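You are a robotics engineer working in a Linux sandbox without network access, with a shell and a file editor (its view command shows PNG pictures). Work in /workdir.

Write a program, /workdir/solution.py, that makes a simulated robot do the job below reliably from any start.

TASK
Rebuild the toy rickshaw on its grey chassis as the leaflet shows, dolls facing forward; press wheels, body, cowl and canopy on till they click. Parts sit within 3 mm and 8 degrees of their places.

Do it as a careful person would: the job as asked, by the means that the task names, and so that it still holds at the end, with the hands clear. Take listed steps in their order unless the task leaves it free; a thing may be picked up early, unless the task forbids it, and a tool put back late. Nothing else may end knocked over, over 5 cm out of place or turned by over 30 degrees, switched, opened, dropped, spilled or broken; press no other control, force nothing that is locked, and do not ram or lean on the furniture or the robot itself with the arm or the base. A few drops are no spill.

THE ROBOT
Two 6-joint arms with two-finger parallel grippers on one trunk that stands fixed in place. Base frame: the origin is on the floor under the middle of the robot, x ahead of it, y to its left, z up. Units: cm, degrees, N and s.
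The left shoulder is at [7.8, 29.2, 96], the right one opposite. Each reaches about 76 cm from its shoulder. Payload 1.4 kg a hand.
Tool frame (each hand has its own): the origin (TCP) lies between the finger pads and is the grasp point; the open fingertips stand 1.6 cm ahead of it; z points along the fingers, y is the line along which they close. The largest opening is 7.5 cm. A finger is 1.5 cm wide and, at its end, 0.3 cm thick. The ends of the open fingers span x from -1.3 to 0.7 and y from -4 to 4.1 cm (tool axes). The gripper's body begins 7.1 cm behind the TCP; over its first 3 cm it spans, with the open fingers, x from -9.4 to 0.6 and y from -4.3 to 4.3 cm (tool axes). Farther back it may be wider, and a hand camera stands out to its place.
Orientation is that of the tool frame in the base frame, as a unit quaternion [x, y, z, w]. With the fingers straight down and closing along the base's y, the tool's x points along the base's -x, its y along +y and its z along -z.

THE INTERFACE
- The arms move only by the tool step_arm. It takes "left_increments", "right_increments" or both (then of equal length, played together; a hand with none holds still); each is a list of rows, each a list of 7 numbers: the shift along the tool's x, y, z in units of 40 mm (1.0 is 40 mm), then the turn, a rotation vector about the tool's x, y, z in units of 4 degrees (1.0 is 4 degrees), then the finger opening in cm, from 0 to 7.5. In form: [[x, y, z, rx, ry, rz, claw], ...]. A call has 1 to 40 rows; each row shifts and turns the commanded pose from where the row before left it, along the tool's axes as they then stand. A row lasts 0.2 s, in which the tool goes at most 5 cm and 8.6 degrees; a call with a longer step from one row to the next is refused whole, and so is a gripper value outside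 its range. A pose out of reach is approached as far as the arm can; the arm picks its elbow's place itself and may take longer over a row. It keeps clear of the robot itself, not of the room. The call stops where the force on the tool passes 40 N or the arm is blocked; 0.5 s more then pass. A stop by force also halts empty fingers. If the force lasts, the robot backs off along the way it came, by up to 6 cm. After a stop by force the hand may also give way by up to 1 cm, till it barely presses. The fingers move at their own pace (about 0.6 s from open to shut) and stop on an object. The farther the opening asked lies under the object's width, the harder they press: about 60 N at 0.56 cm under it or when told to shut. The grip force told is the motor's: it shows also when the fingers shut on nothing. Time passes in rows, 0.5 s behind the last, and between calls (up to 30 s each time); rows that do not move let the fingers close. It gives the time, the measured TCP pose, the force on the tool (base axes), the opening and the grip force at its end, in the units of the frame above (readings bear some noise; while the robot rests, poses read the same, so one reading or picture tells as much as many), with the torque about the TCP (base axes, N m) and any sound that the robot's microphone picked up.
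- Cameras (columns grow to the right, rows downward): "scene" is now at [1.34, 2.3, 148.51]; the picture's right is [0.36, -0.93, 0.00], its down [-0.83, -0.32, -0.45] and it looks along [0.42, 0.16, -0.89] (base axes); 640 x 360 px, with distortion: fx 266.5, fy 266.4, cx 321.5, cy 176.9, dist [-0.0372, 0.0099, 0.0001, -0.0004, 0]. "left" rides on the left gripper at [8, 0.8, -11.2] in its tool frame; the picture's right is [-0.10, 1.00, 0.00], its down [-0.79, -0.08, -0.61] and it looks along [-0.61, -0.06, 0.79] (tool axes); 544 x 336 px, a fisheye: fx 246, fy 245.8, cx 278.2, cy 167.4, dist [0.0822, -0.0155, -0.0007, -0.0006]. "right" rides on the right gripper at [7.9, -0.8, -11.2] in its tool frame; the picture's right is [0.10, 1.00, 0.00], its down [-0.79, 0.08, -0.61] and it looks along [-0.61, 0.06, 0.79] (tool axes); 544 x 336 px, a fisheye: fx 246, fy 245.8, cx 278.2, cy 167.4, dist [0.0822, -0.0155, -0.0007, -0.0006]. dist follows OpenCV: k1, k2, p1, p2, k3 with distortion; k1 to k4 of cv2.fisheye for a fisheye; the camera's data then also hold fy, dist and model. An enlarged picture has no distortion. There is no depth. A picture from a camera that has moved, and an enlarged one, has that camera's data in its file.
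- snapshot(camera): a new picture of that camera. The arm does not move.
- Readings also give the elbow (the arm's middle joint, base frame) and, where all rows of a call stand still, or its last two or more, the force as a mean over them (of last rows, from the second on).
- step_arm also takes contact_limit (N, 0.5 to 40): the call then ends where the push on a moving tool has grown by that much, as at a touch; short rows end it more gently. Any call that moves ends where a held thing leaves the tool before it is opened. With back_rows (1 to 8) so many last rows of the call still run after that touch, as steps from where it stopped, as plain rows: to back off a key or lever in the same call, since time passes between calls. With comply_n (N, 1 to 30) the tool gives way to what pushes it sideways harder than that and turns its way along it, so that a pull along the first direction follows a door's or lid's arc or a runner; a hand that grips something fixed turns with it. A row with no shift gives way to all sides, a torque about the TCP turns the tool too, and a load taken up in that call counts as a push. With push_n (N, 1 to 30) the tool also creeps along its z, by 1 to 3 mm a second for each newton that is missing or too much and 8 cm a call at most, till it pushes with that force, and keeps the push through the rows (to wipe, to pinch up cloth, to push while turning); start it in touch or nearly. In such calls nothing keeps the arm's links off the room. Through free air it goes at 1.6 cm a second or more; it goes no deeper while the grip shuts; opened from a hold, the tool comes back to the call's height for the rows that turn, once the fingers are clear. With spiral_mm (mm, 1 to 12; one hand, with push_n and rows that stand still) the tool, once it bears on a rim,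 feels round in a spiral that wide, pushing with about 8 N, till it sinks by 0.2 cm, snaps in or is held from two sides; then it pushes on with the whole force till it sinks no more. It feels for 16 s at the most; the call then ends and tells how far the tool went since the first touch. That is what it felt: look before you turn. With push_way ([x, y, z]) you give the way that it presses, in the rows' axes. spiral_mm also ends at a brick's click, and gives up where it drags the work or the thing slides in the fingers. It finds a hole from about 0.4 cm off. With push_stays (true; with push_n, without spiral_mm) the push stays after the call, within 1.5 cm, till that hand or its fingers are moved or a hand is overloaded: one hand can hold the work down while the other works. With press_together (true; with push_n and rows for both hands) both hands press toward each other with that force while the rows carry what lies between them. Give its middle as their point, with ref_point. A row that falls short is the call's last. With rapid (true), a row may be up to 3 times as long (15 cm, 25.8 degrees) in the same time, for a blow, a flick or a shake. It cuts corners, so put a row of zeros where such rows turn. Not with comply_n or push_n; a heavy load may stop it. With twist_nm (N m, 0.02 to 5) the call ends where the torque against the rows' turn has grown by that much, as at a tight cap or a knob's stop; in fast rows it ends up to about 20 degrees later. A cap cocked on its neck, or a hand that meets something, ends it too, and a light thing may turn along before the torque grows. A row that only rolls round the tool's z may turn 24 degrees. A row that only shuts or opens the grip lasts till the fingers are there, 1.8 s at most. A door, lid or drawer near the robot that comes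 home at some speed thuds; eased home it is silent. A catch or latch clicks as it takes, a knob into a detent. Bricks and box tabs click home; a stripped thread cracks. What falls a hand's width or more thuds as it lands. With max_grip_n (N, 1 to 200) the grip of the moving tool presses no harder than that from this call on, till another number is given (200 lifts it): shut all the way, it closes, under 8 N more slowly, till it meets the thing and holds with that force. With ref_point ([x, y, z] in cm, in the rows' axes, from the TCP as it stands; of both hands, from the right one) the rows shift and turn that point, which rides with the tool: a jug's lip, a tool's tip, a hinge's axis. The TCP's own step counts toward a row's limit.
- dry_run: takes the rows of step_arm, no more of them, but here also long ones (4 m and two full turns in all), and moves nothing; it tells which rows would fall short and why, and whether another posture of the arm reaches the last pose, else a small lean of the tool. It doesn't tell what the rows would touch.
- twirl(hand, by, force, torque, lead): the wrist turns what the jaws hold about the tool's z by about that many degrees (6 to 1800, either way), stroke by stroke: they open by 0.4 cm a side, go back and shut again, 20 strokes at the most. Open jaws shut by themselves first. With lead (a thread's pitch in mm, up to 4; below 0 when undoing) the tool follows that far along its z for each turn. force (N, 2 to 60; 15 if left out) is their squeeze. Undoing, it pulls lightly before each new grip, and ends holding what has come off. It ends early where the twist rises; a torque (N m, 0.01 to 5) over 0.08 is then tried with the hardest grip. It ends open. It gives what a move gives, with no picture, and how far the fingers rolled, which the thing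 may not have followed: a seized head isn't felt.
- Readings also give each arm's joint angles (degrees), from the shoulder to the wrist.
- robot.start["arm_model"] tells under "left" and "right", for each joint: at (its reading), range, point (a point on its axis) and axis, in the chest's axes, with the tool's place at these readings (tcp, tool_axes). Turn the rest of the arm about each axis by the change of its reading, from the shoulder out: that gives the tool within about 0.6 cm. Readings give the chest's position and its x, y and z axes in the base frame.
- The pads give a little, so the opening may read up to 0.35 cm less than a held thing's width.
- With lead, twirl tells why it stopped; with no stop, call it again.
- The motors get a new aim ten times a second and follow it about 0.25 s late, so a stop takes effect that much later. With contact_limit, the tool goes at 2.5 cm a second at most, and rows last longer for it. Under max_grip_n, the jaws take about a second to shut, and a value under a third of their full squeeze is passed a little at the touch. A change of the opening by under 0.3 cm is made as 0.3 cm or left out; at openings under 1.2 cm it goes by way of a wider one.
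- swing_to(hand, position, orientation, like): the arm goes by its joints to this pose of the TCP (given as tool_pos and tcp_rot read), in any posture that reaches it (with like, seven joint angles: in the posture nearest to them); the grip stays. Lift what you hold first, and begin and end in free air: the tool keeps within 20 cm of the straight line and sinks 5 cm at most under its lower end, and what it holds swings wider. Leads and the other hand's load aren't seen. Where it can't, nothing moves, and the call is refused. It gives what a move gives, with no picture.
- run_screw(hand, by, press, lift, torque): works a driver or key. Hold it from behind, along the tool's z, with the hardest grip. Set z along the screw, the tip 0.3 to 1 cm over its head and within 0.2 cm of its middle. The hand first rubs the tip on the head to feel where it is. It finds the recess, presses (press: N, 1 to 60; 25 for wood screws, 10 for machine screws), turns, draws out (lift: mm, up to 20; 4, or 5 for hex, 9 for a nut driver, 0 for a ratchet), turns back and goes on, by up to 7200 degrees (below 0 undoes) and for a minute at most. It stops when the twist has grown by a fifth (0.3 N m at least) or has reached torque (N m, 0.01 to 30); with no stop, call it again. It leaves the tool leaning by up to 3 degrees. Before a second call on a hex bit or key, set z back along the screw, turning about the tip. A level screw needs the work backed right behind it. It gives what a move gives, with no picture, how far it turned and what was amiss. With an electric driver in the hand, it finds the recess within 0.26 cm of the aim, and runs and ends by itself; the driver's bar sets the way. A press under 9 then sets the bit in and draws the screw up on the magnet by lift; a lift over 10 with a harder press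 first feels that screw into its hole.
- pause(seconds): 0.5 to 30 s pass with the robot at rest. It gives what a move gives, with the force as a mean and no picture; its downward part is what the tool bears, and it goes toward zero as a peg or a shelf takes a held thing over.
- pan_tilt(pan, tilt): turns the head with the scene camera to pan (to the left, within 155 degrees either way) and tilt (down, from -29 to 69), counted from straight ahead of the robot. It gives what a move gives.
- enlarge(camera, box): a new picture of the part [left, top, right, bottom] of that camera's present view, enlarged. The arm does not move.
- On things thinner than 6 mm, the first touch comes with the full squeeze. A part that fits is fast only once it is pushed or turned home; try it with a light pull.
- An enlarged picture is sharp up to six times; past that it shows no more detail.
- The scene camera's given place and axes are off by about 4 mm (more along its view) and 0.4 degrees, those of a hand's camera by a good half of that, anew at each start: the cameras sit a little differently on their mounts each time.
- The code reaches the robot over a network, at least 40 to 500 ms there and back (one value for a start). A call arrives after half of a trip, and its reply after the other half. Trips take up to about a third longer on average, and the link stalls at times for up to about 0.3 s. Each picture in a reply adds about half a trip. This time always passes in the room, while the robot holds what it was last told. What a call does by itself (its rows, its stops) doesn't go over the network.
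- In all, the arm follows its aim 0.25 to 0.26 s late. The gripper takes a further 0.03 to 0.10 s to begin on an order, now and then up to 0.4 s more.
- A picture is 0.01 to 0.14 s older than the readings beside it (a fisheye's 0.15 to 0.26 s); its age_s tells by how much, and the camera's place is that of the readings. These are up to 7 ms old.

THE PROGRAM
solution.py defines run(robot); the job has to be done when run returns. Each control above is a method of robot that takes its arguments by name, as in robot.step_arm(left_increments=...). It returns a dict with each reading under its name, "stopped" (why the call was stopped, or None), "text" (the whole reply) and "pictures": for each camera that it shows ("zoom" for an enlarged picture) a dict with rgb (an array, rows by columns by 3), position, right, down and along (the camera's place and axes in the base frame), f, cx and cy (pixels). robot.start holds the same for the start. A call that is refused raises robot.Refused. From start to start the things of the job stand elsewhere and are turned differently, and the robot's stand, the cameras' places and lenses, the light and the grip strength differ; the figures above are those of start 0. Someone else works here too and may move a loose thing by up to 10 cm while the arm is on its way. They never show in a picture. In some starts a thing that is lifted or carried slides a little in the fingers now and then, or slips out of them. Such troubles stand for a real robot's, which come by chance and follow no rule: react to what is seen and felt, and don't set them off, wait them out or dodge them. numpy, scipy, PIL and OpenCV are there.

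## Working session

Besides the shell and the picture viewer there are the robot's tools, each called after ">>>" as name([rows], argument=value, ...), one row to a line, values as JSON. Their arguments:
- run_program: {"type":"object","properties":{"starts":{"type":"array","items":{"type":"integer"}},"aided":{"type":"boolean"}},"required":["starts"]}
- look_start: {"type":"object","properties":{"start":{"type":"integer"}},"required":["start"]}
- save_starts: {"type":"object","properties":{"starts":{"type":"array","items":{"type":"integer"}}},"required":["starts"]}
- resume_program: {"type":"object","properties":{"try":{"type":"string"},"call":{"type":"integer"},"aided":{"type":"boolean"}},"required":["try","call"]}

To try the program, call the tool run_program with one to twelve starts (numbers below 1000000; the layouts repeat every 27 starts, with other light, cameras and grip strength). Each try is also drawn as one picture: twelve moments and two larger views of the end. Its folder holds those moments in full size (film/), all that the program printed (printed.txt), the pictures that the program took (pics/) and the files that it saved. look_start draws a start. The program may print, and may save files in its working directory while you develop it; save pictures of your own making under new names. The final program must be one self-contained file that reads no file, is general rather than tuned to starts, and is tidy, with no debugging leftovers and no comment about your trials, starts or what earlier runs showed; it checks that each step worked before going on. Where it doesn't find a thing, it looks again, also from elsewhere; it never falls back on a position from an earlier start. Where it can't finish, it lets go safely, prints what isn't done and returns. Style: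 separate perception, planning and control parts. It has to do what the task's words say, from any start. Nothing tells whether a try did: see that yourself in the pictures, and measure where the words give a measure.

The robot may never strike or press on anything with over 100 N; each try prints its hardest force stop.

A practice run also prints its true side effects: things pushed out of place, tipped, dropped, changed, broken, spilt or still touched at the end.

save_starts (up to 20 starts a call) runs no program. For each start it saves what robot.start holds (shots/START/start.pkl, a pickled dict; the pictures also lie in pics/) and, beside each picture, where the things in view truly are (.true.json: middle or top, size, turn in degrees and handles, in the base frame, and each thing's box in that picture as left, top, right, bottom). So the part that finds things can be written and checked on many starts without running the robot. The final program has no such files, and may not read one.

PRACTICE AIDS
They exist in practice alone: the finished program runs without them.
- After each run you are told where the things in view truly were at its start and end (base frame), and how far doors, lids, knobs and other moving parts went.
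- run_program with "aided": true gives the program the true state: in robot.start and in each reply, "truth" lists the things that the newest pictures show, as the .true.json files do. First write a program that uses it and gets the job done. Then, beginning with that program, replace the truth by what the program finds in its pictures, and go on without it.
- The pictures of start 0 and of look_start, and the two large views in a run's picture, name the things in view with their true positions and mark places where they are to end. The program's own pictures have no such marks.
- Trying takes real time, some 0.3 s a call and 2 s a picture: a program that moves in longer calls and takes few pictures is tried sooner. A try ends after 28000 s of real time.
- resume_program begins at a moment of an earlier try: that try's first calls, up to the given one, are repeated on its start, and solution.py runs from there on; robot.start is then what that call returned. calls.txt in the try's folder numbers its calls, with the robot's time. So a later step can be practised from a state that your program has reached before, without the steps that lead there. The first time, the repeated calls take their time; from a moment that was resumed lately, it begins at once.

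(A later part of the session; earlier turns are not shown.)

```bash
cd /workdir && cat src/plan.py exp/h.py solution.py
```

```text
import functools
import numpy as np
from scipy.spatial.distance import cdist
from geo import *
from parts import *
from rig import *

DOWN = turn("y", 180)


@functools.lru_cache(maxsize=64)
def hand_spheres(width):
    """Spheres (x, y, z, radius) in the tool frame that stand for the hand at an opening."""
    sections = np.array(FINGER_SECTIONS)[::-1]
    rows = []
    for z in (1.52, 1.3, 1.0, 0.7, 0.35, 0, -0.4, -0.9, -1.5, -2.2, -3, -4, -5, -6.2):
        xf, a, b, xb, c, d = (np.interp(z, sections[:, 0], column) for column in sections.T[1:])
        for s in np.linspace(0, 1, 4 if z > 0.5 else 7):
            rows += [(xf + s * (xb - xf), side * (width / 2 + y), z, max(0.0, -0.08 * z))
                     for y in (a + s * (c - a), b + s * (d - b)) for side in (-1, 1)]
    half = max(4.3, width / 2 + 1.7)
    rows += [(x, y, -7.8, 1.9) for x in np.linspace(-8.2, -0.5, 4) for y in np.linspace(-half, half, 5)]
    rows += [(x, 0, -12.2, 1.5) for x in (0, 2, 4, 6)]
    return np.array([*rows, (8.75, 0, -12.2, 3.0), (-4.4, 0, -12.5, 4.0), (-4.4, 0, -17, 5.0)])


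def body_spheres(hand, goal, joints, width, load=None):
    """Spheres in the room for an arm with its hand and the shape that it holds at a pose in the tool."""
    tool = hand_spheres(round(width, 1))
    if load is not None:
        points = apply(load[1], load[0].point[::max(1, len(load[0].point) // 120)])
        tool = np.vstack([tool, np.column_stack([points, np.zeros(len(points))])])
    axes = hand.chain.forward(joints)[1]
    links = [axes[a] + s * (axes[b] - axes[a]) for a, b in ((1, 2), (2, 3)) for s in (0.25, 0.5, 0.75, 1)]
    return np.vstack([np.column_stack([apply(goal, tool[:, :3]), tool[:, 3]]), np.column_stack([links, [5.5] * 8])])


def gap_to(shape, t, spheres):
    points = apply(inv(t), spheres[:, :3])
    outside = np.linalg.norm(np.maximum(np.maximum(shape.low - points, points - shape.high), 0), axis=1) - spheres[:, 3]
    near = outside < 3
    return np.maximum(shape.clearance(points[near]) - spheres[near, 3], outside[near]).min() if near.any() else 3.0


def gap_between(a, b):
    return (cdist(a[:, :3], b[:, :3]) - a[:, 3:] - b[:, 3]).min()


class Room:
    """What a hand has to keep clear of, as things stand now."""

    def __init__(self, hand, ignore=(), other=None):
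        rig = hand.rig
        self.hand, self.level = hand, rig.level
        self.placed = [(thing.shape, thing.pose) for thing in rig.things
                       if thing.found and thing not in ignore and not carried(thing, hand)]
        self.load = None if hand.load is None else (hand.load.shape, hand.load.local)
        mate = rig.other(hand)
        self.mate = body_spheres(mate, mate.tool.pose, mate.joints, mate.width) if other is None else other

    def gap(self, goal, joints, width, load=None, floor=True):
        """The least clearance of the arm at a pose, up to 3 cm."""
        spheres = body_spheres(self.hand, goal, joints, width, load)
        middle = spheres[:-8, :3].mean(0)
        gaps = [gap_to(shape, t, spheres) for shape, t in self.placed
                if shape.reach > 15 or np.linalg.norm(apply(t, shape.middle) - middle) < shape.reach + 24]
        low = (spheres[:, 2] - spheres[:, 3]).min() - self.level if floor else 3.0
        return min([*gaps, low, gap_between(spheres, self.mate)])

    def raised(self, joints, height):
        """Joint angles with the tool higher up, and nearer to the shoulder where it has to be."""
        t = self.hand.chain.pose(joints)
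        inward = unit((self.hand.chain.base - t[:3, 3]) * [1, 1, 0])
        for way in (0, 2, 5, 9, 14):
            found, leeway = self.hand.solve(shift(*(inward * way + [0, 0, height])) @ t)
            if leeway > 1:
                return found
        return joints

    def route(self, goal, width, margin=1.5):
        """Poses that lead clear of everything to `goal`, or None."""
        hand = self.hand
        start, (end, leeway) = hand.joints, hand.solve(goal)
        if leeway < 0:
            return None
        ends = [(hand.chain.pose(q), self.gap(hand.chain.pose(q), q, width, self.load)) for q in (start, end)]
        for vias in self._detours(start, end):
            corners = [start, *vias, end]
            path = [a + (b - a) * s for a, b in zip(corners, corners[1:])
                    for s in np.linspace(0, 1, 2 + int(np.abs(b - a) @ [1, 1, 0.8, 0.5, 0.4, 0.3] / 4))[1:]]
            poses = [hand.chain.pose(q) for q in path]
            needs = [min([margin, *(gap - 0.1 + 0.2 * np.linalg.norm(t[:3, 3] - at[:3, 3]) for at, gap in ends)])
                     for t in poses]
            order = np.argsort(np.arange(len(path)) % 5, kind="stable")
            if all(self.gap(poses[i], path[i], width, self.load) >= needs[i] for i in order):
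                return [*poses[:-1], goal]
        return None

    def _detours(self, start, end):
        yield []
        for height in (4, 9, 16):
            first, last = self.raised(start, height), self.raised(end, height)
            yield [first]
            yield [last]
            yield [first, last]
        random = np.random.default_rng(0)
        for _ in range(25):
            first, last = self.raised(start, random.uniform(3, 14)), self.raised(end, random.uniform(3, 14))
            middle = first + (last - first) * random.uniform(0, 1, 6) + random.normal(0, 1, 6) * [10, 0, 0, 0, 10, 20]
            middle = self.raised(middle + [0, -random.uniform(0, 30), 0, 0, 0, 0], random.uniform(0, 8))
            if self.hand.chain.leeway(middle) > 4:
                yield [first, middle, last]


def carried(thing, hand):
    while isinstance(thing, Frame):
        thing = thing.parent
    return thing is hand.tool


def frame_along(z, y):
    """Axes with this z, and with y as near to the given direction as can be."""
    z = unit(z)
    x = unit(np.cross(y, z))
    return np.column_stack([x, np.cross(z, x), z])


def viewpoints(hand, point, directions, distances=(17, 21, 26)):
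    """Poses of the tool from which its camera sees a point along one of the directions, the handiest first."""
    eye, found = hand.camera.local[:3, 3], []
    for rank, direction in enumerate(directions):
        sight = frame_along(direction, (0.01, 1, 0.02))
        for roll in range(0, 360, 20):
            for beside in (12, 24):
                own = frame_along((-np.sin(np.radians(beside)), -eye[1] / 15, np.cos(np.radians(beside))), (0, 1, 0))
                axes = sight @ turn("z", roll)[:3, :3] @ own.T
                for far, distance in enumerate(distances):
                    goal = pose(point - sight[:, 2] * distance - axes @ eye, axes)
                    joints, leeway = hand.solve(goal)
                    if leeway > 4:
                        effort = np.abs(joints - hand.joints) @ [1, 1, 0.7, 0.5, 0.5, 0.3]
                        found.append((effort + 30 * rank + 60 * far + 3 * max(0, 15 - leeway), goal, joints))
    return [entry[1:] for entry in sorted(found, key=lambda entry: entry[0])]
import sys,pickle,json,time,os
sys.path.insert(0,'/workdir/src')
from plan import *
np.set_printoptions(precision=2,suppress=True,linewidth=200)
LOG=[None]
def say(*a):
    if LOG[0] is None: LOG[0]=open('log.txt','a')
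    print(*a,file=LOG[0],flush=True)
def tw(t): x=pose_twist(t); return np.r_[x[:3],np.degrees(x[3:])]
class Counting:
    def __init__(s,robot,n=0): s.r=robot; s.start=robot.start; s.n=n; s.Refused=robot.Refused; s.truth={}
    def __getattr__(s,k):
        if k.startswith('__'): raise AttributeError(k)
        def f(**a):
            r=getattr(s.r,k)(**a); s.n+=1; s.last=r
            if r.get('stopped'): say('   STOP',s.n,r['stopped'])
            for key in r:
                if 'sound' in key or 'heard' in key: say('   SOUND',s.n,key,r[key])
            return r
        return f
NAMES={'rickshaw chassis':('chassis',CHASSIS),'rear bench':('bench',BENCH),'passenger doll':('passenger',DOLLS['pink']),'driver seat':('seat',SEAT),'driver doll':('driver',DOLLS['green']),
 'handlebar':('handlebar',HANDLEBAR),'toy suitcase':('suitcase',SUITCASE),'rickshaw wheel':('wheel',WHEEL),'rear body':('body',BODY),'front cowl':('cowl',COWL),'rickshaw canopy':('canopy',CANOPY),
 'white parts tray':('white',TRAY),'cream parts tray':('cream',TRAY)}
def true_pose(t,shape):
    T=shift(*t['centre'])@turn('z',t['yaw'])
    if t['tilt']>60: T=T@turn('y',90)
    return T@shift(*-shape.middle)
def setup(robot,truth=None):
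    rig=Rig(Counting(robot)); rig.T={}
    for t in truth or robot.start['truth']:
        if t['name'] not in NAMES: continue
        n,sh=NAMES[t['name']]
        if n=='wheel': n+=str(sum(k.startswith('wheel') for k in rig.T))
        th=Thing(rig.belief,n,sh); th.place(None,true_pose(t,sh),(.15,.15,.05),(.3,.3,2)); th.found=True; rig.things.append(th); rig.T[n]=th
    w=rig.T['white']; L=Thing(rig.belief,'leaflet',LEAFLET); L.place(None,shift(z=74-w.pose[2,3])@w.pose@shift(0,23.5,0)@turn('z',90),0,0); L.found=True; rig.things.append(L)
    rig.belief.tell(None,rig.table,shift(40,0,74),.02,1)
    return rig
def save(rig,tag):
    r=rig.robot; rig.robot=None; rig.n=r.n
    pickle.dump(rig,open(f'state_{tag}.pkl','wb')); rig.robot=r; say('CHECKPOINT',tag,'call',r.n,'clock',rig.reply['clock'])
def restore(robot,path):
    rig=pickle.load(open(path,'rb')); rig.robot=Counting(robot,rig.n); return rig
def overlay(p,hand,things,rig,k=1):
    im=cv2.resize((255*(p.rgb[...,::-1]/255.)**.7).astype(np.uint8),None,fx=k,fy=k,interpolation=cv2.INTER_CUBIC); view=inv(hand.camera.pose)
    for th in things:
        o=Outline(p,th.shape,view@th.pose,[(x.shape,view@x.pose) for x in rig.scenery if x is not th],800)
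        if not len(o): continue
        o.search(3); gap,m=o.match(np.zeros(len(o)),1.5)
        for u,g,mm,d in zip(o.pixel,gap,m,o.distinct):
            c=(0,255,0) if (abs(g)<1.5 and mm>0.05) else ((0,0,255) if d else (255,160,0))
            cv2.circle(im,(int(((u[0]+.5)*k-.5)*16),int(((u[1]+.5)*k-.5)*16)),14,c,-1,cv2.LINE_AA,4)
    return im[::-1,::-1]
def see(hand,things,point=None,radius=None,tag='',least=.45):
    rig=hand.rig; B=rig.belief
    if point is None: point=things[0].middle
    if radius is None: radius=things[0].shape.reach+1.2
    p=hand.picture(point,radius); out=[]
    for th in things:
        fit=B.fit(p,hand.camera,th,rig.scenery); m=shift(*(th.shape.middle if isinstance(th,Thing) else (0,0,0)))
        say(f'  see {rig.robot.n} {hand.side} {getattr(th,"name","fingers")} ag {fit.agreement:.2f} ext {fit.extent:.1f} sur {fit.surprise:.1f}',tw(inv(fit.guess@m)@fit.pose@m))
        if fit.agreement>least and fit.extent>1.5: B.absorb(hand.camera,th,fit)
        out.append(fit)
    name=f'v_{rig.robot.n:03d}{tag}'; cv2.imwrite(name+'.png',overlay(p,hand,things,rig))
    d=dict(rig.reply['pictures']['zoom']); d['placed']={getattr(th,'name','tool'+str(th is hand.tool)):inv(hand.camera.pose)@th.pose for th in rig.scenery}; d['widths']=(hand.width,rig.other(hand).width); d['truth']=rig.reply.get('truth')
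    pickle.dump(d,open(name+'.pkl','wb'))
    return out
def go(hand,goal,still=1,ignore=(),width=None):
    path=Room(hand,ignore).route(goal,hand.width if width is None else width)
    if path is None: say('NO ROUTE',hand.side,goal[:3,3]); raise Trouble('route')
    hand.move(*path,still=still)
def observe(hand,point,directions,distances=(17,21,26),margin=1.5):
    room=Room(hand)
    for goal,q in viewpoints(hand,point,directions,distances)[:150]:
        if room.gap(goal,q,hand.width,room.load)>margin:
            path=room.route(goal,hand.width)
            if path: hand.move(*path,still=2); return True
    say('no viewpoint',directions[0]); return False
def rest(hand):
    s=1 if hand.side=='left' else -1
    go(hand,shift(24,38*s,98)@DOWN,0)
def fingers(hand):
    see(hand,[hand.tool],apply(hand.tool.pose,(0,0,-.5)),6.5,'own')
def grasp_options(hand,th,centre,axis,width,depth,tilts=(0,10,-10,20,-20,30,-30),spins=(0,180),opening=1.6):
    room=Room(hand,[th]); out=[]
    for spin in spins:
        for tilt in tilts:
            u=apply(turn('z',spin),axis); down=-th.pose[2,:3]
            g=pose(centre,frame_along(down,u))@turn('y',tilt)@shift(0.1,0,-depth)
            G=th.pose@g; q,l=hand.solve(G); q2,l2=hand.solve(G@shift(z=-4))
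            if min(l,l2)>3:
                gap=room.gap(G,q,min(7.5,width+opening),floor=False)
                if gap>.02: out.append((abs(tilt)+max(0,15-min(l,l2))+abs(q[5])/20,g))
    return [g for c,g in sorted(out,key=lambda e:e[0])]
def pick(hand,th,g,width,opening=1.6,force=None):
    rig=hand.rig; hand.claw=min(7.5,width+max(opening,2.5))
    go(hand,th.pose@g@shift(z=-4.5),2); see(hand,[th])
    hand.claw=min(7.5,width+opening)
    hand.move(th.pose@g@shift(z=-2),cm=2,still=2); see(hand,[th])
    hand.move(th.pose@g,cm=1); say('  miss',tw(inv(th.pose@g)@hand.tool.pose)); hand.settle(th.pose@g,.08,2); say('  miss',tw(inv(th.pose@g)@hand.tool.pose),hand.force)
    hand.grip(0,**({'max_grip_n':force} if force else {})); say('  gripped',th.name,hand.width,rig.reply[hand.side+'_gripper_force'],hand.force,tw(inv(th.pose@g)@hand.tool.pose))
    th.attach(hand.tool); th.loosen((.08,.12,.05),(2,2,2),g); hand.load=th
    hand.move(shift(z=3)@hand.tool.pose,cm=1.5,still=1); see(hand,[th]); say('  in hand',tw(th.local@g),hand.width)
def put(hand,T,width):
    th=hand.load; G=T@inv(th.local)
    go(hand,shift(z=3)@G,0); hand.move(shift(z=.5)@G,cm=1.5); hand.move(shift(z=.03)@G,cm=.5)
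    hand.grip(min(7.5,width+1.2)); th.attach(None); th.loosen(.1,2); hand.load=None
    hand.move(hand.tool.pose@shift(z=-4),cm=2,still=1); see(hand,[th])
def wheel_seat(x,side,inner): return shift(x,side*inner,.65)@turn('x',-90*side)
def meeting(holder,presser,seat,gw,n=1500):
    """chassis pose and wheel seat (spun) for both hands"""
    rng=np.random.default_rng(0); ch=holder.load; out=[]
    for i in range(n):
        spin=rng.choice([0,180])+rng.uniform(-20,20); S=seat@turn('z',spin)
        W=shift(rng.uniform(28,44),rng.uniform(-8,12),rng.uniform(88,100))@turn('z',rng.uniform(-180,180))
        C=W@inv(S); qh,lh=holder.solve(C@inv(ch.local))
        if lh<8: continue
        qp,lp=presser.solve(W@shift(z=3)@gw)
        if lp<8: continue
        out.append((-min(lh,30)-min(lp,30),C,S,qh,qp))
    for c,C,S,qh,qp in sorted(out,key=lambda e:e[0]):
        sp=body_spheres(holder,C@inv(ch.local),qh,holder.width); G=C@S@gw
        gap=gap_between(sp,body_spheres(presser,G,presser.solve(G)[0],3.4)); low=(sp[:,2]-sp[:,3]).min()-74
        if gap>.5 and low>4: say('meeting',c,gap,C[:3,3],qh,qp); return C,S
import sys; sys.path.insert(0,'/workdir/exp')
from h import *
def run(robot):
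    rig=setup(robot); T=rig.T; L,R=rig.hands; ch=T['chassis']
    for h in rig.hands: fingers(h)
    for h in rig.hands: rest(h)
    for h in rig.hands:
        for d in ((.5,0,-1),(.3,.5,-1),(.3,-.5,-1)):
            if observe(h,ch.middle,[d],(24,28)): see(h,[ch])
        rest(h)
    gs=grasp_options(R,ch,(7.5,0,.6),(0,1,0),5,1.15,tilts=(0,10,-10,20,-20,30,-30)); 
    pick(R,ch,gs[0],5); R.move(shift(z=6)@R.tool.pose)
    w=T['wheel3']; pick(L,w,grasp_options(L,w,(0,0,.55),(0,1,0),3.4,1.25,spins=range(0,360,30))[0],3.4)
    save(rig,'held')
    C,S=meeting(R,L,wheel_seat(2.9,1,2.55),inv(w.local))
    go(R,C@inv(ch.local),1); see(R,[ch])
    hover=lambda h: ch.pose@S@shift(z=h)@inv(w.local)
    go(L,hover(3),2); P=lambda: apply(ch.pose@S,(0,0,1))
    rel=lambda: tw(inv(ch.pose@S)@w.pose)
    def both(tag):
        see(L,[w,ch],P(),6,tag); see(R,[ch,w],P(),5,tag); say(' rel',rel(),np.sqrt(np.diag(rig.belief.doubt(ch,w)))[:3])
    both('h3'); L.move(hover(1.1),cm=1); L.settle(hover(1.1)); L.grip(0); both('h1'); L.settle(hover(.95),.05,5); say(' rel',rel())
    save(rig,'hover'); a=R.tool.read; b=L.tool.read
    for i in range(24):
        L.play([L.row(shift(z=.15)),*[L.row(np.eye(4))]*2]); say('press',round((i+1)*.15,2),rel(),'L',tw(inv(b)@L.tool.read),L.force,'R',tw(inv(a)@R.tool.read),R.force,[l for l in rig.reply['text'].split('\n') if 'lick' in l])
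        if i%4==3:
            for h in rig.hands: h.tool.loosen(.1,.3)
            both('p')
        if np.linalg.norm(L.force)>24: break
    save(rig,'pressed')
    L.play([L.row(shift(z=-.15))]*(i-5))
    for h in rig.hands: h.tool.loosen(.2,.6)
    both('back'); L.grip(4.5); w.attach(ch); w.loosen(.2,3); L.load=None; L.move(L.tool.pose@shift(z=-3),still=1); both('end'); say([t for t in rig.reply['truth'] if 'chassis' in t['name'] or t['centre'][2]>80])
```

```bash
cd /workdir && cat exp/dev.py exp/pm.py exp/mont.py && ls shots/0 shots/0/pics start0/pics && cat shots/0/pics/000_right.true.json | head -60
```

```text
import sys,pickle,glob,time
sys.path.insert(0,'/workdir/src')
sys.path.insert(0,"/workdir/exp")
from vision_old import *
np.set_printoptions(precision=2,suppress=True,linewidth=200)
def load(f):
    d=pickle.load(open(f,'rb')); p=Picture(d); p.data=d; p.tag=d.get('tag'); return p
def truth_pose(p,name,shape=None):
    t=[t for t in p.data['truth'] if t['name']==name][0]
    T=shift(*t['centre'])@turn('z',t['yaw'])
    return T if shape is None else T@shift(*-shape.middle)
def draw(p,bodies,scenery=(),k=2,gain=1.0,crop=True,flip=True):
    im=cv2.resize((255*(p.rgb[...,::-1]/255.)**(1/gain)).astype(np.uint8),None,fx=k,fy=k,interpolation=cv2.INTER_CUBIC)
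    allp=[]
    for b in bodies:
        o=outline_of(p,b,list(bodies)+[s for s in scenery if s not in bodies],2000)
        if not len(o): continue
        o.search(3); gap,m=o.match(np.zeros(len(o)),1.5); allp.append(o.pixel)
        for u,g,mm,d in zip(o.pixel,gap,m,o.distinct):
            c=(0,255,0) if (abs(g)<1.2 and mm>0.05) else ((0,0,255) if d else (255,160,0))
            cv2.circle(im,(int(((u[0]+.5)*k-.5)*16),int(((u[1]+.5)*k-.5)*16)),14,c,-1,cv2.LINE_AA,4)
    if crop and allp:
        a=np.vstack(allp); lo=np.maximum(0,(a.min(0)-15)*k).astype(int); hi=((a.max(0)+15)*k).astype(int)
        im=im[lo[1]:hi[1],lo[0]:hi[0]]
    return im[::-1,::-1] if flip else im
def sheet(ims,f='/tmp/a.png',W=1600):
    rows=[[]];w=0
    for im in ims:
        if w+im.shape[1]>W and rows[-1]: rows.append([]); w=0
        rows[-1].append(im); w+=im.shape[1]
    R=[]
    for r in rows:
        H=max(x.shape[0] for x in r); R.append(np.hstack([np.pad(x,((0,H-x.shape[0]),(0,0),(0,0))) for x in r]))
    W=max(r.shape[1] for r in R)
    cv2.imwrite(f,np.vstack([np.pad(r,((0,0),(0,W-r.shape[1]),(0,0))) for r in R]))
def rectify(p,T,ax,val,ur,vr,k=60,gain=1.0):
    """picture mapped on the plane ax=val of frame T with a cm grid"""
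    u=np.arange(ur[0],ur[1],1/k); v=np.arange(vr[1],vr[0],-1/k); U,V=np.meshgrid(u,v); C=np.full_like(U,val)
    P=np.stack({'z':(U,V,C),'y':(U,C,V),'x':(C,U,V)}[ax],-1)
    im=p.sample(p.pixels(apply(inv(p.pose)@T,P)),p.rgb)[...,::-1]
    im=(255*(im/255.)**(1/gain)).astype(np.uint8).copy()
    for a in range(int(np.ceil(ur[0])),int(ur[1])+1):
        x=int(round((a-ur[0])*k)); im[::3,min(x,im.shape[1]-1)]=(255,255,0); cv2.putText(im,str(a),(x+2,12),0,.4,(0,255,255))
    for a in range(int(np.ceil(vr[0])),int(vr[1])+1):
        y=int(round((vr[1]-a)*k)); im[min(y,im.shape[0]-1),::3]=(255,255,0); cv2.putText(im,str(a),(2,y-2),0,.4,(0,255,255))
    return im
def fitcam(p,b,scenery=(),span=1.5,cm=1.,deg=5.):
    """fit the camera pose to a fixed body"""
    sc=[b,*scenery]
    slide(p,b,sc,span,True)
    at=inv(p.pose)@b.pose@shift(*b.shape.middle)
    return adjust([(p,b)],[p],[Tie(None,p,p.pose@at,cm,deg,at)],sc,(0.4,0.25,0.15,0.08,0.04))[0]
def fitparams(make,par,free,pics,T=np.eye(4),iters=4,sig=0.15,slacks=(0.12,0.08,0.05,0.04,0.03,0.03)):
    """refine shape parameters and the cameras; the body stays at T"""
    p0=dict(par)
    for it in range(iters):
        sh=Shape(make(**par),0.12); b=Body(sh,T); n=len(free); N=n+6*len(pics)
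        H=np.eye(N)*1e-2; g=np.zeros(N)
        base=make(**par); var=[]
        for k in free:
            q=dict(par); q[k]+=1e-3; var.append(make(**q))
        # motion of each sample = least squares affine motion of its solid's nearest points
        D=np.zeros((len(sh.point),n,3)); DR=np.zeros((len(sh.point),n))
        for si,s in enumerate(base):
            idx=np.flatnonzero(sh.owner==si)
            if not len(idx): continue
            rel=s.points[None]-sh.point[idx][:,None]; al=np.einsum('nvk,nk->nv',rel,sh.tangent[idx])
            off=np.linalg.norm(rel-al[...,None]*sh.tangent[idx][:,None],axis=2)
            ia=np.where((off<1e-5)&(al>0),al,1e9).argmin(1); ib=np.where((off<1e-5)&(al<0),-al,1e9).argmin(1)
            r=np.arange(len(idx)); wa=-al[r,ib]/(al[r,ia]-al[r,ib]+1e-12)
            for j,v in enumerate(var):
                d=(v[si].points-s.points)/1e-3
                D[idx,j]=d[ia]*wa[:,None]+d[ib]*(1-wa[:,None]); DR[idx,j]=(v[si].radius-s.radius)/1e-3
        ag=[]
        for i,p in enumerate(pics):
            o=outline_of(p,b,[b]+getattr(p,'scenery',[]),1500); sl=slacks[min(it,len(slacks)-1)]*np.median(o.scale); o.search(3*sl)
            gap,m=o.match(np.zeros(len(o)),sl); root=np.sqrt(m*o.weight); ag.append(round(o.agreement(),2))
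            Jm=np.zeros((len(o),N)); Jm[:,:n]=np.einsum('njk,nk->nj',D[o.index],o.local_normal)+DR[o.index]
            Jm[:,n+6*i:n+6*i+6]=np.hstack([o.local_normal,np.cross(o.local_point,o.local_normal)])
            Jm*=(root*o.scale)[:,None]; H+=Jm.T@Jm; g+=Jm.T@(root*gap)
            for a in range(6): H[n+6*i+a,n+6*i+a]+=1/(1. if a<3 else 0.05)**2
        for j,k in enumerate(free): H[j,j]+=1/sig**2; g[j]+=(p0[k]-par[k])/sig**2
        st=np.linalg.solve(H,g)
        for j,k in enumerate(free): par[k]+=st[j]
        for i,p in enumerate(pics): p.pose=T@inv(twist_pose(st[n+6*i:n+6*i+6]))@inv(T)@p.pose
    sd=np.sqrt(np.diag(np.linalg.inv(H)))
    print(ag,' '.join(f'{k}={par[k]:.3f}({sd[j]:.2f})' for j,k in enumerate(free)))
    return Body(Shape(make(**par)),T)
import sys; sys.path.insert(0,'/workdir/exp')
from dev import *
D='/workdir/runs/007_start0/'
def arc(cx,cz,r0,r1,a0,a1,n,y,col,trust=1.):
    A=np.radians(np.linspace(a0,a1,n+1))
    return [slab([(cx+r*np.cos(a),cz+r*np.sin(a)) for a in A[i:i+2] for r in(r0,r1)],y,col,trust=trust) for i in range(n)]
def peg(x,y,z0,z1,col,r=.3,t=.18,c=.17): return lathe([(r,z0),(r,z1-c),(t,z1)],col,(x,y,0),sides=12)
def disc(x,y,z,r,col='hole'): return lathe([(r,z-.02),(r,z+.005)],col,(x,y,0),sides=12)
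def body(x0,x1,w,t,fl,h,x2,x3,h3,h4,h2,lz0,lz1,lw,lx,fx,fz,r0,r1,a,fw,hy,hr,kw,kl,kh,rad,ty0,ty1,tz0,tz1,pw,pz0,pz1):
    return [box((x0,x1),w,(0,fl),'black'),box((x0,x0+t),w,(fl,h),'black',rad),box((x1-t,x1),w,(fl,h2),'black',rad),
      box((x0-lw,x0),w+lw,(lz0,lz1),'black'),box(kw,kl,(fl,kh),'black'),box((x0-.03,x0),pw,(pz0,pz1),'yellow'),
      *mirrored(slab([(x0,fl),(x0,h),(x2,h),(x3,h3),(x3,fl)],(w-t,w),'black'),slab([(x3,fl),(x3,h4),(x1-t,h2),(x1,h2),(x1,fl)],(w-t,w),'black'),
        box((x0,lx),(w,w+lw),(lz0,lz1),'black'),*arc(fx,fz,r0,r1,a*100,180-a*100,6,(w,fw),'black'),disc(0,hy,fl,hr,'black'),box((x0-.06,x0),(ty0,ty1),(tz0,tz1),'red'))]
P_body=dict(x0=-3.5,x1=3.6,w=2.53,t=.36,fl=.9,h=3.2,x2=.9,x3=1.5,h3=2.,h4=1.3,h2=2.3,lz0=2.4,lz1=2.6,lw=.25,lx=.85,fx=-.6,fz=-.55,r0=1.9,r1=2.15,a=.25,fw=3.7,hy=1.3,hr=.36,kw=.15,kl=.8,kh=1.45,rad=.03,ty0=1.45,ty1=2.25,tz0=1.1,tz1=1.95,pw=1.05,pz0=1.05,pz1=1.8)
def bench(x0,x1,w,h,bx0,bx1,bw,bh,rad,brad,ph,pr,lean):
    return [box((x0,x1),w,(0,h),'red',rad),Solid([(x+l,y,z) for x in(bx0+brad,bx1-brad) for y in(-bw+brad,bw-brad) for z,l in((h+brad,0),(bh-brad,lean))],'red',brad),peg(0,0,h,ph,'red',pr)]
P_bench=dict(x0=-1.45,x1=1.45,w=2.05,h=1.1,bx0=-1.45,bx1=-.85,bw=2.05,bh=4.,rad=.12,brad=.2,ph=1.9,pr=.3,lean=0.)
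def seat(x0,x1,w,h,bx0,bx1,bw,bh,bz,rad,brad,ph,pr):
    return [box((x0,x1),w,(0,h),'brown',rad),box((bx0,bx1),bw,(bz,bh),'brown',brad),peg(0,0,h,ph,'brown',pr)]
P_seat=dict(x0=-1.15,x1=1.15,w=1.5,h=1.9,bx0=-1.5,bx1=-1.1,bw=1.5,bh=3.2,bz=1.,rad=.08,brad=.12,ph=2.7,pr=.3)
def cowl(x0,x1,w,h,hx,hr,ly,lz,lr,ld,fw,a0,a1,a2,a3,b1,b2,b3,t):
    pts=[(x1,a0),(b1,a1),(b2,a2),(b3,a3)]
    return [box((x0,x1),w,(0,h),'black'),disc(hx,0,h,hr),*mirrored(lathe([(lr,x1),(lr*.8,x1+ld*.7),(lr*.3,x1+ld)],'lamp',(0,ly,lz),'x',12)),
      *[slab([p,q,(q[0],q[1]-t),(p[0],p[1]-t)],fw,'orange') for p,q in zip(pts,pts[1:])]]
P_cowl=dict(x0=-1.3,x1=1.1,w=2.5,h=2.7,hx=-.6,hr=.28,ly=1.95,lz=1.9,lr=.4,ld=.2,fw=1.55,a0=1.7,a1=1.75,a2=1.4,a3=.9,b1=2.4,b2=3.4,b3=4.,t=.25)
def case(l,w,h,rad,s0,s1,e):
    return [box(l,w,(0,h),'blue',rad),box((s0,s1),w+e,(0,h+e),'strap'),box((-s1,-s0),w+e,(0,h+e),'strap')]
P_case=dict(l=1.9,w=1.27,h=1.57,rad=.12,s0=1.25,s1=1.55,e=.03)
def doll(col):
    def make(r0,r1,z1,r2,z2,r3,z3,hz,hr):
        A=np.radians(np.linspace(-75,90,12))
        return [lathe([(r0,0),(r1,z1),(r2,z2),(r3,z3),(.3,z3+.2)],col),lathe([(hr*np.cos(a)+1e-3,hz+hr*np.sin(a)) for a in A],'hair')]
    return make
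P_doll=dict(r0=.9,r1=.88,z1=1.6,r2=.8,z2=2.1,r3=.6,z3=2.45,hz=3.25,hr=.75)
def wheel(r,h,c,c2,rh,hh,rc,hc):
    return [lathe([(r-c,0),(r,c2),(r,h-c2),(r-c,h)],'black',sides=32),lathe([(rh,h-.1),(rh,hh)],'hub',sides=24),lathe([(rc,h),(rc,hc)],'hub',sides=12)]
P_wheel=dict(r=1.7,h=1.,c=.15,c2=.15,rh=1.1,hh=1.01,rc=.4,hc=1.1)
def run(name,tag,make,par,fixed,off,k=1.2,gain=1.5,extra=(),span=1.0):
    pics=[load(f) for f in sorted(glob.glob(D+f'v_{tag}?.pkl'))]
    T=truth_pose(pics[0],name)@shift(*off); b=Body(Shape(make(**par)),T)
    for p in pics: fitcam(p,b,span=span,cm=.5,deg=1.5)
    print(name); b=fitparams(make,par,[k for k in par if k not in fixed],pics,T,7,0.2,(0.2,0.15,0.1,0.06,0.04,0.03))
    return [draw(p,[b],k=k,gain=gain) for p in pics],pics,b
def canopy(x0,x1,w,h,ry,rz,rx,rxz,e,sx,f0,f1,fw,ft,fb,fu,kx,kl,kw,kh,wy,wz0,wz1,fr):
    A=np.radians(np.linspace(0,90,5))
    def ring(x,top): return [(x,s*(w-ry+ry*np.cos(a)),z) for s in(-1,1) for a in A for z in [top-rz+rz*np.sin(a)]]+[(x,s*w,e) for s in(-1,1)]
    roof=sum([ring(x0+rx-rx*np.cos(a),h-rxz+rxz*np.sin(a)) for a in A],[])+ring(x1-1.,h)+ring(x1,h-fr)
    return [Solid(roof,'orange'),box((x0,x0+.2),w,(0,e),'orange'),box((f0,f1),fw,(0,fb),'orange'),box((f0,f1),fw,(fu,e+.3),'orange'),
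      box((kx-kl,kx+kl),kw,(h,kh),'orange'),box((x0-.02,x0),wy,(wz0,wz1),'black'),
      *mirrored(box((x0,sx),(w-.2,w),(0,e),'orange'),box((f0,f1),(fw-ft,fw),(0,e),'orange'))]
P_can=dict(x0=-6.6,x1=6.6,w=2.85,h=5.8,ry=.8,rz=.8,rx=1.,rxz=.5,e=4.4,sx=-2.6,f0=5.8,f1=6.4,fw=2.5,ft=.4,fb=.6,fu=4.2,kx=-2.,kl=.8,kw=.3,kh=6.4,wy=1.3,wz0=2.2,wz1=3.7,fr=.3)
import sys,cv2,numpy as np
cols=int(sys.argv[1]); fs=sys.argv[2:]
ims=[cv2.imread(f) for f in fs]
rows=[]
for i in range(0,len(ims),cols):
    r=ims[i:i+cols]; H=max(x.shape[0] for x in r)
    rows.append(np.hstack([np.pad(x,((0,H-x.shape[0]),(0,0),(0,0))) for x in r]))
W=max(r.shape[1] for r in rows)
cv2.imwrite('/tmp/a.png',np.vstack([np.pad(r,((0,0),(0,W-r.shape[1]),(0,0))) for r in rows]))
shots/0:
pics
start.pkl

shots/0/pics:
000_left.json
000_left.png
000_left.true.json
000_right.json
000_right.png
000_right.true.json
000_scene.json
000_scene.png
000_scene.true.json

start0/pics:
000_left.json
000_left.png
000_right.json
000_right.png
000_scene.json
000_scene.png
{"time_s": 0.0, "things": [{"name": "rickshaw chassis", "centre": [34.5, 14.9, 75.0], "size": [15.7, 5.0, 2.0], "yaw": -17.0, "tilt": 0, "foot_top_z": [74.0, 76.0], "box": [509, 100, 562, 173]}, {"name": "rear bench", "centre": [48.3, 48.0, 76.4], "size": [2.9, 4.1, 4.0], "yaw": -82.0, "tilt": 0, "foot_top_z": [74.4, 78.4], "box": [558, 186, 576, 208]}, {"name": "passenger doll", "centre": [49.4, 40.1, 76.4], "size": [1.8, 1.8, 4.0], "yaw": -82.0, "tilt": 0, "foot_top_z": [74.4, 78.4], "box": [548, 193, 560, 207]}, {"name": "driver seat", "centre": [39.2, 0.0, 76.0], "size": [2.7, 3.0, 3.2], "yaw": -91.0, "tilt": 0, "foot_top_z": [74.4, 77.6], "box": [477, 148, 502, 172]}, {"name": "driver doll", "centre": [34.3, -22.9, 76.4], "size": [1.8, 1.8, 4.0], "yaw": 77.0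, "tilt": 0, "foot_top_z": [74.4, 78.4], "box": [389, 114, 410, 134]}, {"name": "handlebar", "centre": [52.2, -5.7, 74.9], "size": [1.0, 3.4, 2.7], "yaw": -90.0, "tilt": 90, "foot_top_z": [74.2, 75.6]}, {"name": "toy suitcase", "centre": [43.2, -23.0, 75.2], "size": [3.8, 2.6, 1.6], "yaw": 90.0, "tilt": 0, "foot_top_z": [74.4, 76.0], "box": [367, 158, 393, 178]}, {"name": "rickshaw wheel", "centre": [36.7, 57.9, 74.9], "size": [3.4, 3.4, 1.1], "yaw": -82.0, "tilt": 0, "foot_top_z": [74.4, 75.5]}, {"name": "rickshaw wheel", "centre": [37.7, 51.0, 74.9], "size": [3.4, 3.4, 1.1], "yaw": -82.0, "tilt": 0, "foot_top_z": [74.4, 75.5]}, {"name": "rickshaw wheel", "centre": [38.7, 44.0, 74.9], "size": [3.4, 3.4, 1.1], "yaw": -82.0, "tilt": 0, "foot_top_z": [74.4, 75.5], "box": [572, 162, 579, 174]}, {"name": "rickshaw wheel", "centre": [39.8, 37.1, 74.9], "size": [3.4, 3.4, 1.1], "yaw": -82.0, "tilt": 0, "foot_top_z": [74.4, 75.5], "box": [560, 164, 570, 176]}, {"name": "rear body", "centre": [46.8, 57.5, 76.0], "size": [7.3, 7.4, 3.2], "yaw": -82.0, "tilt": 0, "foot_top_z": [74.4, 77.6], "box": [571, 184, 578, 203]}, {"name": "front cowl", "centre": [49.4, -1.5, 75.7], "size": [5.3, 5.0, 2.7], "yaw": -91.0, "tilt": 0, "foot_top_z": [74.4, 77.1], "box": [446, 185, 479, 214]}, {"name": "rickshaw canopy", "centre": [49.1, -17.0, 77.6], "size": [13.2, 5.7, 6.4], "yaw": -91.0, "tilt": 0, "foot_top_z": [74.4, 80.8], "box": [394, 181, 441, 225]}, {"name": "white parts tray", "centre": [44.2, -11.2, 74.8], "size": [31.0, 22.0, 1.6], "yaw": -91.0, "tilt": 0, "foot_top_z": [74.0, 75.6], "box": [358, 108, 511, 225]}, {"name": "cream parts tray", "centre": [44.0, 48.4, 74.7], "size": [31.0, 22.0, 1.4], "yaw": -82.0, "tilt": 0, "foot_top_z": [74.0, 75.4], "box": [528, 148, 579, 218]}]}
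```

View /workdir/start0/pics/000_scene.png

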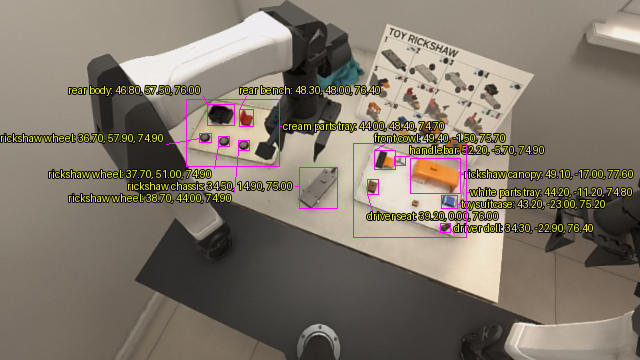

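```bash
cd /workdir && ls runs/006_start0 runs/007_start0 runs/005_start0 runs/004_start0 | head -150
```

```text
runs/004_start0:
calls.txt
film
film.png
pics
printed.txt
solution.py

runs/005_start0:
calls.txt
film
film.png
pics
printed.txt
solution.py

runs/006_start0:
calls.txt
film
film.png
log.txt
pics
printed.txt
solution.py
v_ch0.pkl
v_ch0.png
v_ch0f.pkl
v_ch0f.png
v_ch1.pkl
v_ch1.png
v_ch1f.pkl
v_ch1f.png
v_ch2.pkl
v_ch2.png
v_ch2f.pkl
v_ch2f.png
v_ch3.pkl
v_ch3.png
v_ch3f.pkl
v_ch3f.png
v_leaf.pkl
v_leaf.png
v_leaf00.pkl
v_leaf00.png
v_leaf01.pkl
v_leaf01.png
v_leaf10.pkl
v_leaf10.png
v_leaf11.pkl
v_leaf11.png
v_leaf20.pkl
v_leaf20.png
v_leaf21.pkl
v_leaf21.png

runs/007_start0:
calls.txt
film
film.png
log.txt
pics
printed.txt
solution.py
v_be1.pkl
v_be1.png
v_be2.pkl
v_be2.png
v_be3.pkl
v_be3.png
v_be4.pkl
v_be4.png
v_bo1.pkl
v_bo1.png
v_bo2.pkl
v_bo2.png
v_bo3.pkl
v_bo3.png
v_ca1.pkl
v_ca1.png
v_ca2.pkl
v_ca2.png
v_ca3.pkl
v_ca3.png
v_ca4.pkl
v_ca4.png
v_co1.pkl
v_co1.png
v_co3.pkl
v_co3.png
v_co4.pkl
v_co4.png
v_dd0.pkl
v_dd0.png
v_dd1.pkl
v_dd1.png
v_dd2.pkl
v_dd2.png
v_dd3.pkl
v_dd3.png
v_hb1.pkl
v_hb1.png
v_hb2.pkl
v_hb2.png
v_pd1.pkl
v_pd1.png
v_pd2.pkl
v_pd2.png
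v_pd3.pkl
v_pd3.png
v_se1.pkl
v_se1.png
v_se3.pkl
v_se3.png
v_se4.pkl
v_se4.png
v_su1.pkl
v_su1.png
v_su2.pkl
v_su2.png
v_wh1.pkl
v_wh1.png
```

```bash
cd /workdir/runs/006_start0 && python ../../exp/mont.py 3 v_leaf00.png v_leaf10.png v_leaf20.png v_leaf01.png v_leaf11.png v_leaf21.png && python -c "
import cv2;a=cv2.imread('/tmp/a.png');print(a.shape);cv2.imwrite('/tmp/b.png',a)"; cd ../007_start0 && python ../../exp/mont.py 6 v_bo1.png v_bo2.png v_bo3.png v_be1.png v_be2.png v_be3.png v_co1.png v_co3.png v_co4.png v_se1.png v_se3.png v_hb1.png v_ca1.png v_ca2.png v_ca3.png v_ca4.png v_dd1.png v_pd1.png && python -c "
import cv2;a=cv2.imread('/tmp/a.png');print(a.shape);cv2.imwrite('/tmp/a.png',cv2.resize(a,None,fx=1800/a.shape[1],fy=1800/a.shape[1],interpolation=cv2.INTER_AREA))"
```

```text
(1088, 1632, 3)
(1632, 3264, 3)
```

View /tmp/b.png

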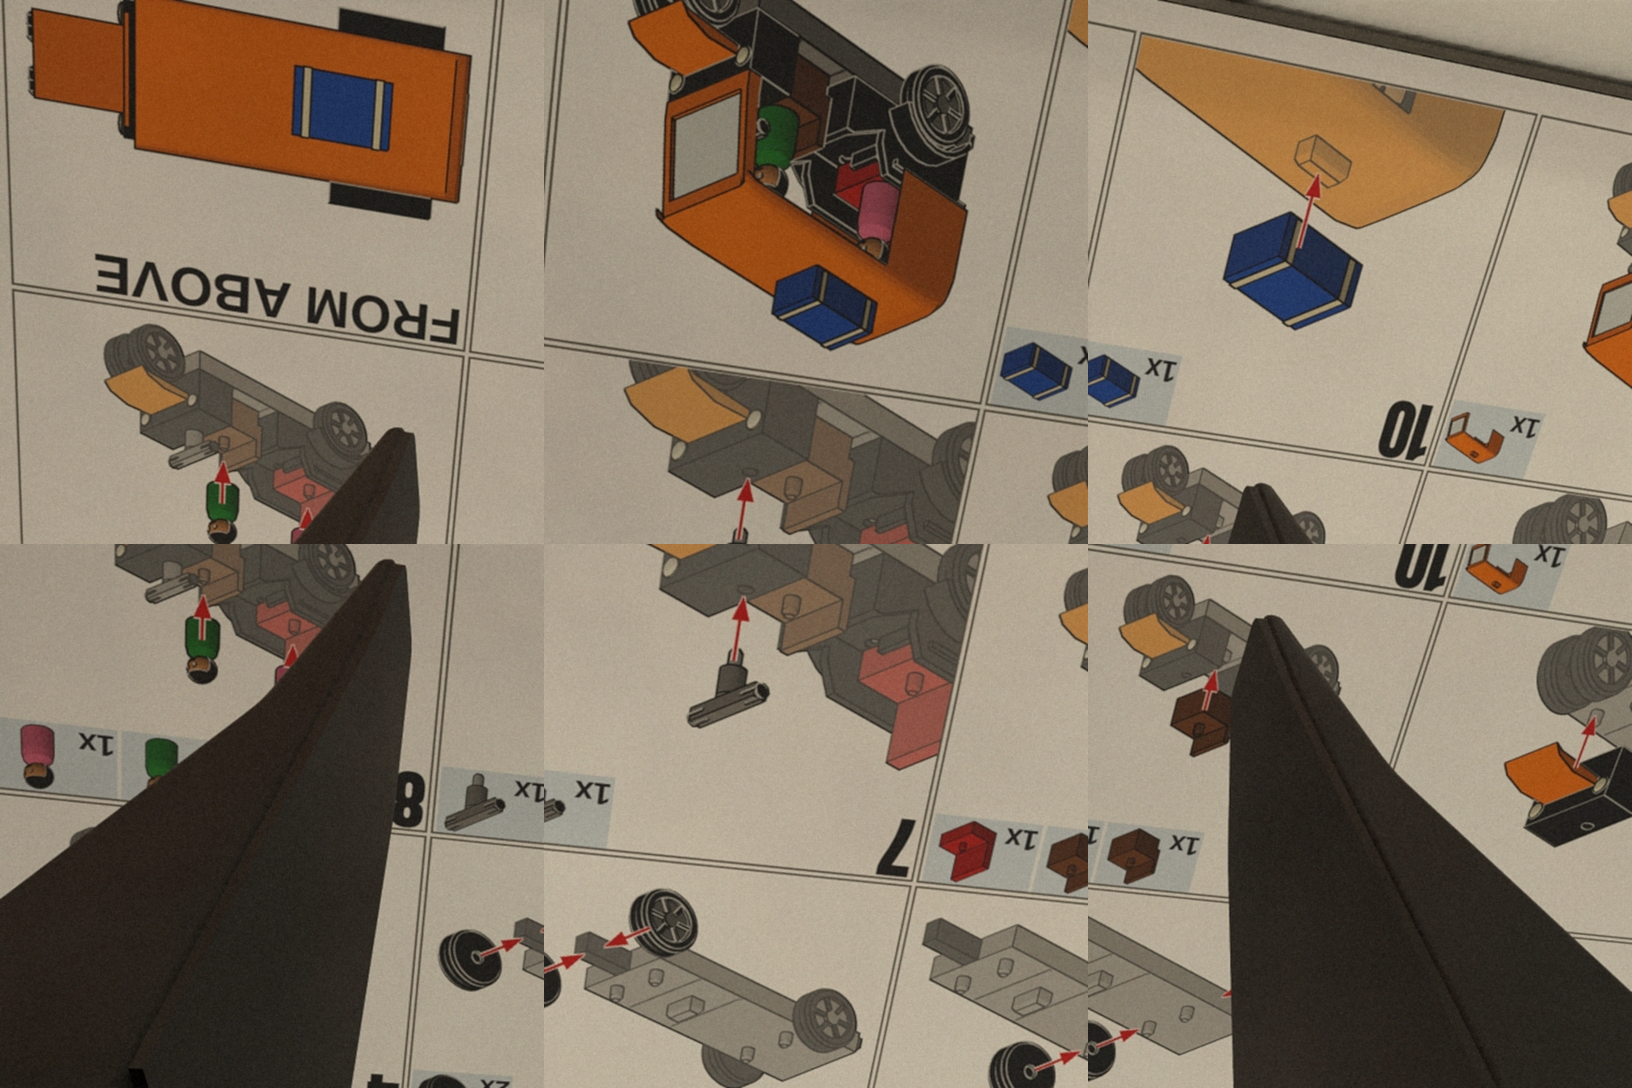

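View /tmp/a.png

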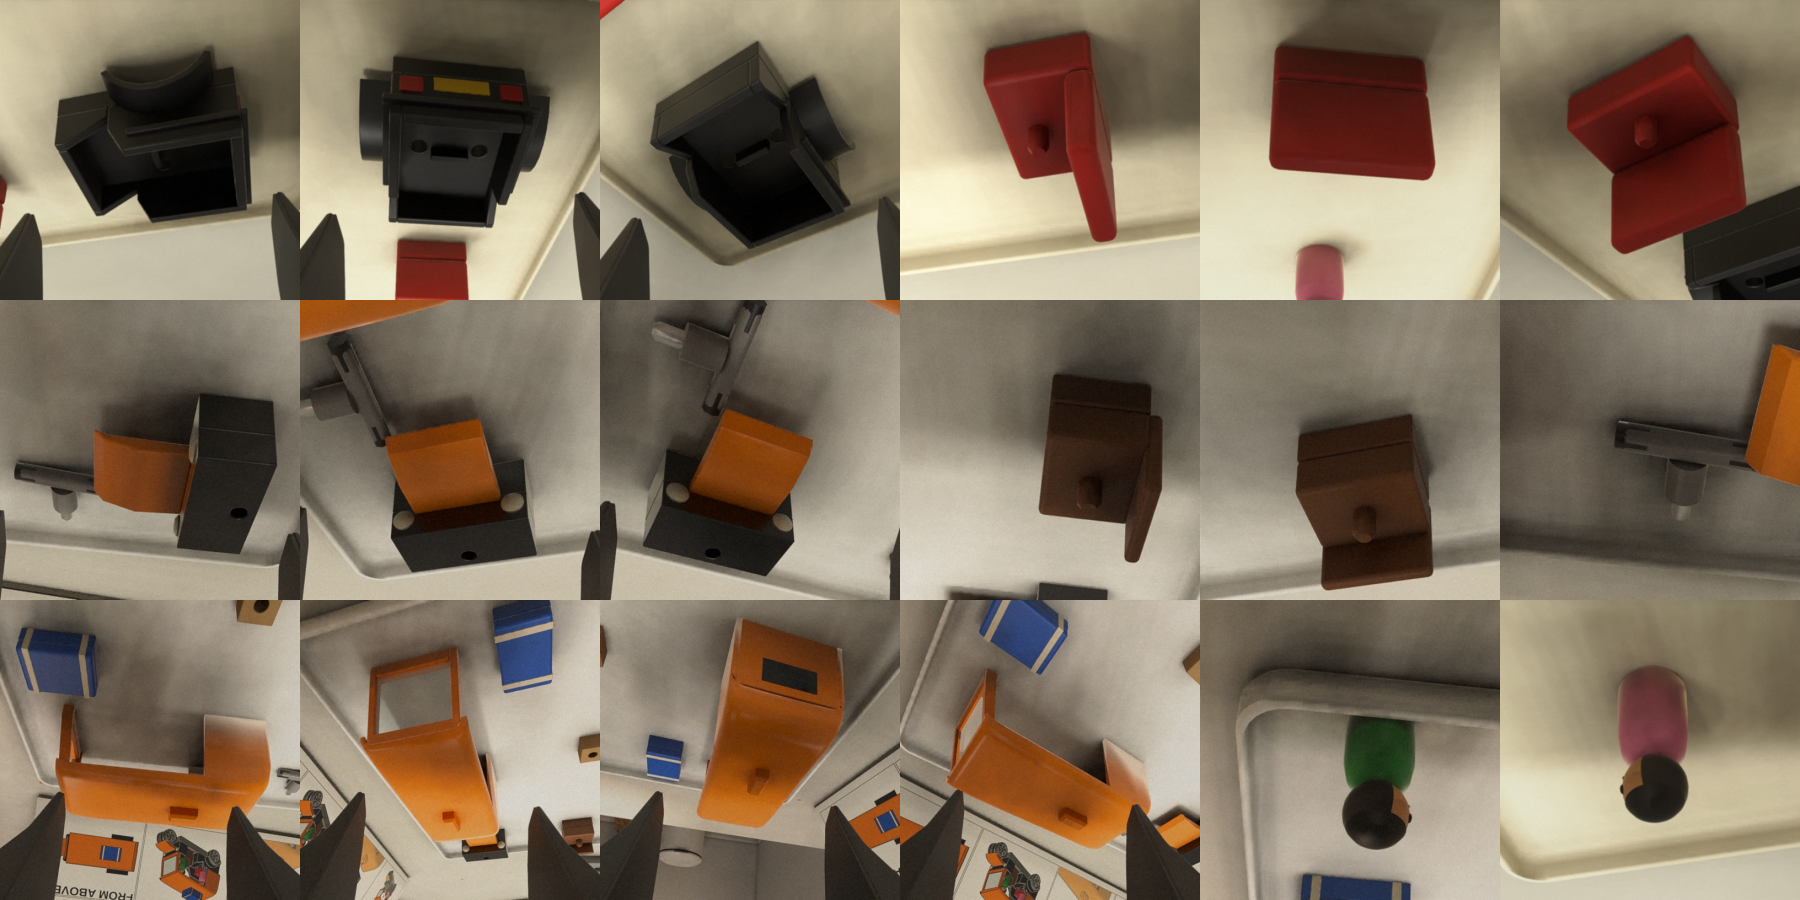

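```bash
cd /workdir && python - <<'E'
import cv2,numpy as np
ims=[]
for s in range(0,17):
    im=cv2.imread(f'shots/{s}/pics/000_scene.png'); im=cv2.resize(im,(480,270),interpolation=cv2.INTER_AREA); cv2.putText(im,str(s),(5,20),0,.7,(0,255,255),2); ims.append(im)
ims+= [np.zeros_like(ims[0])]*3
cv2.imwrite('/tmp/a.png',np.vstack([np.hstack(ims[i:i+4]) for i in range(0,20,4)]))
ims=[]
for s in range(0,16):
    im=cv2.imread(f'shots/{s}/pics/000_left.png')[::-1,::-1]; im=cv2.resize(im,(480,296),interpolation=cv2.INTER_AREA); cv2.putText(im,str(s),(5,20),0,.7,(0,255,255),2); ims.append(im)
cv2.imwrite('/tmp/b.png',np.vstack([np.hstack(ims[i:i+4]) for i in range(0,16,4)]))
E
```

```text
(no output)
```

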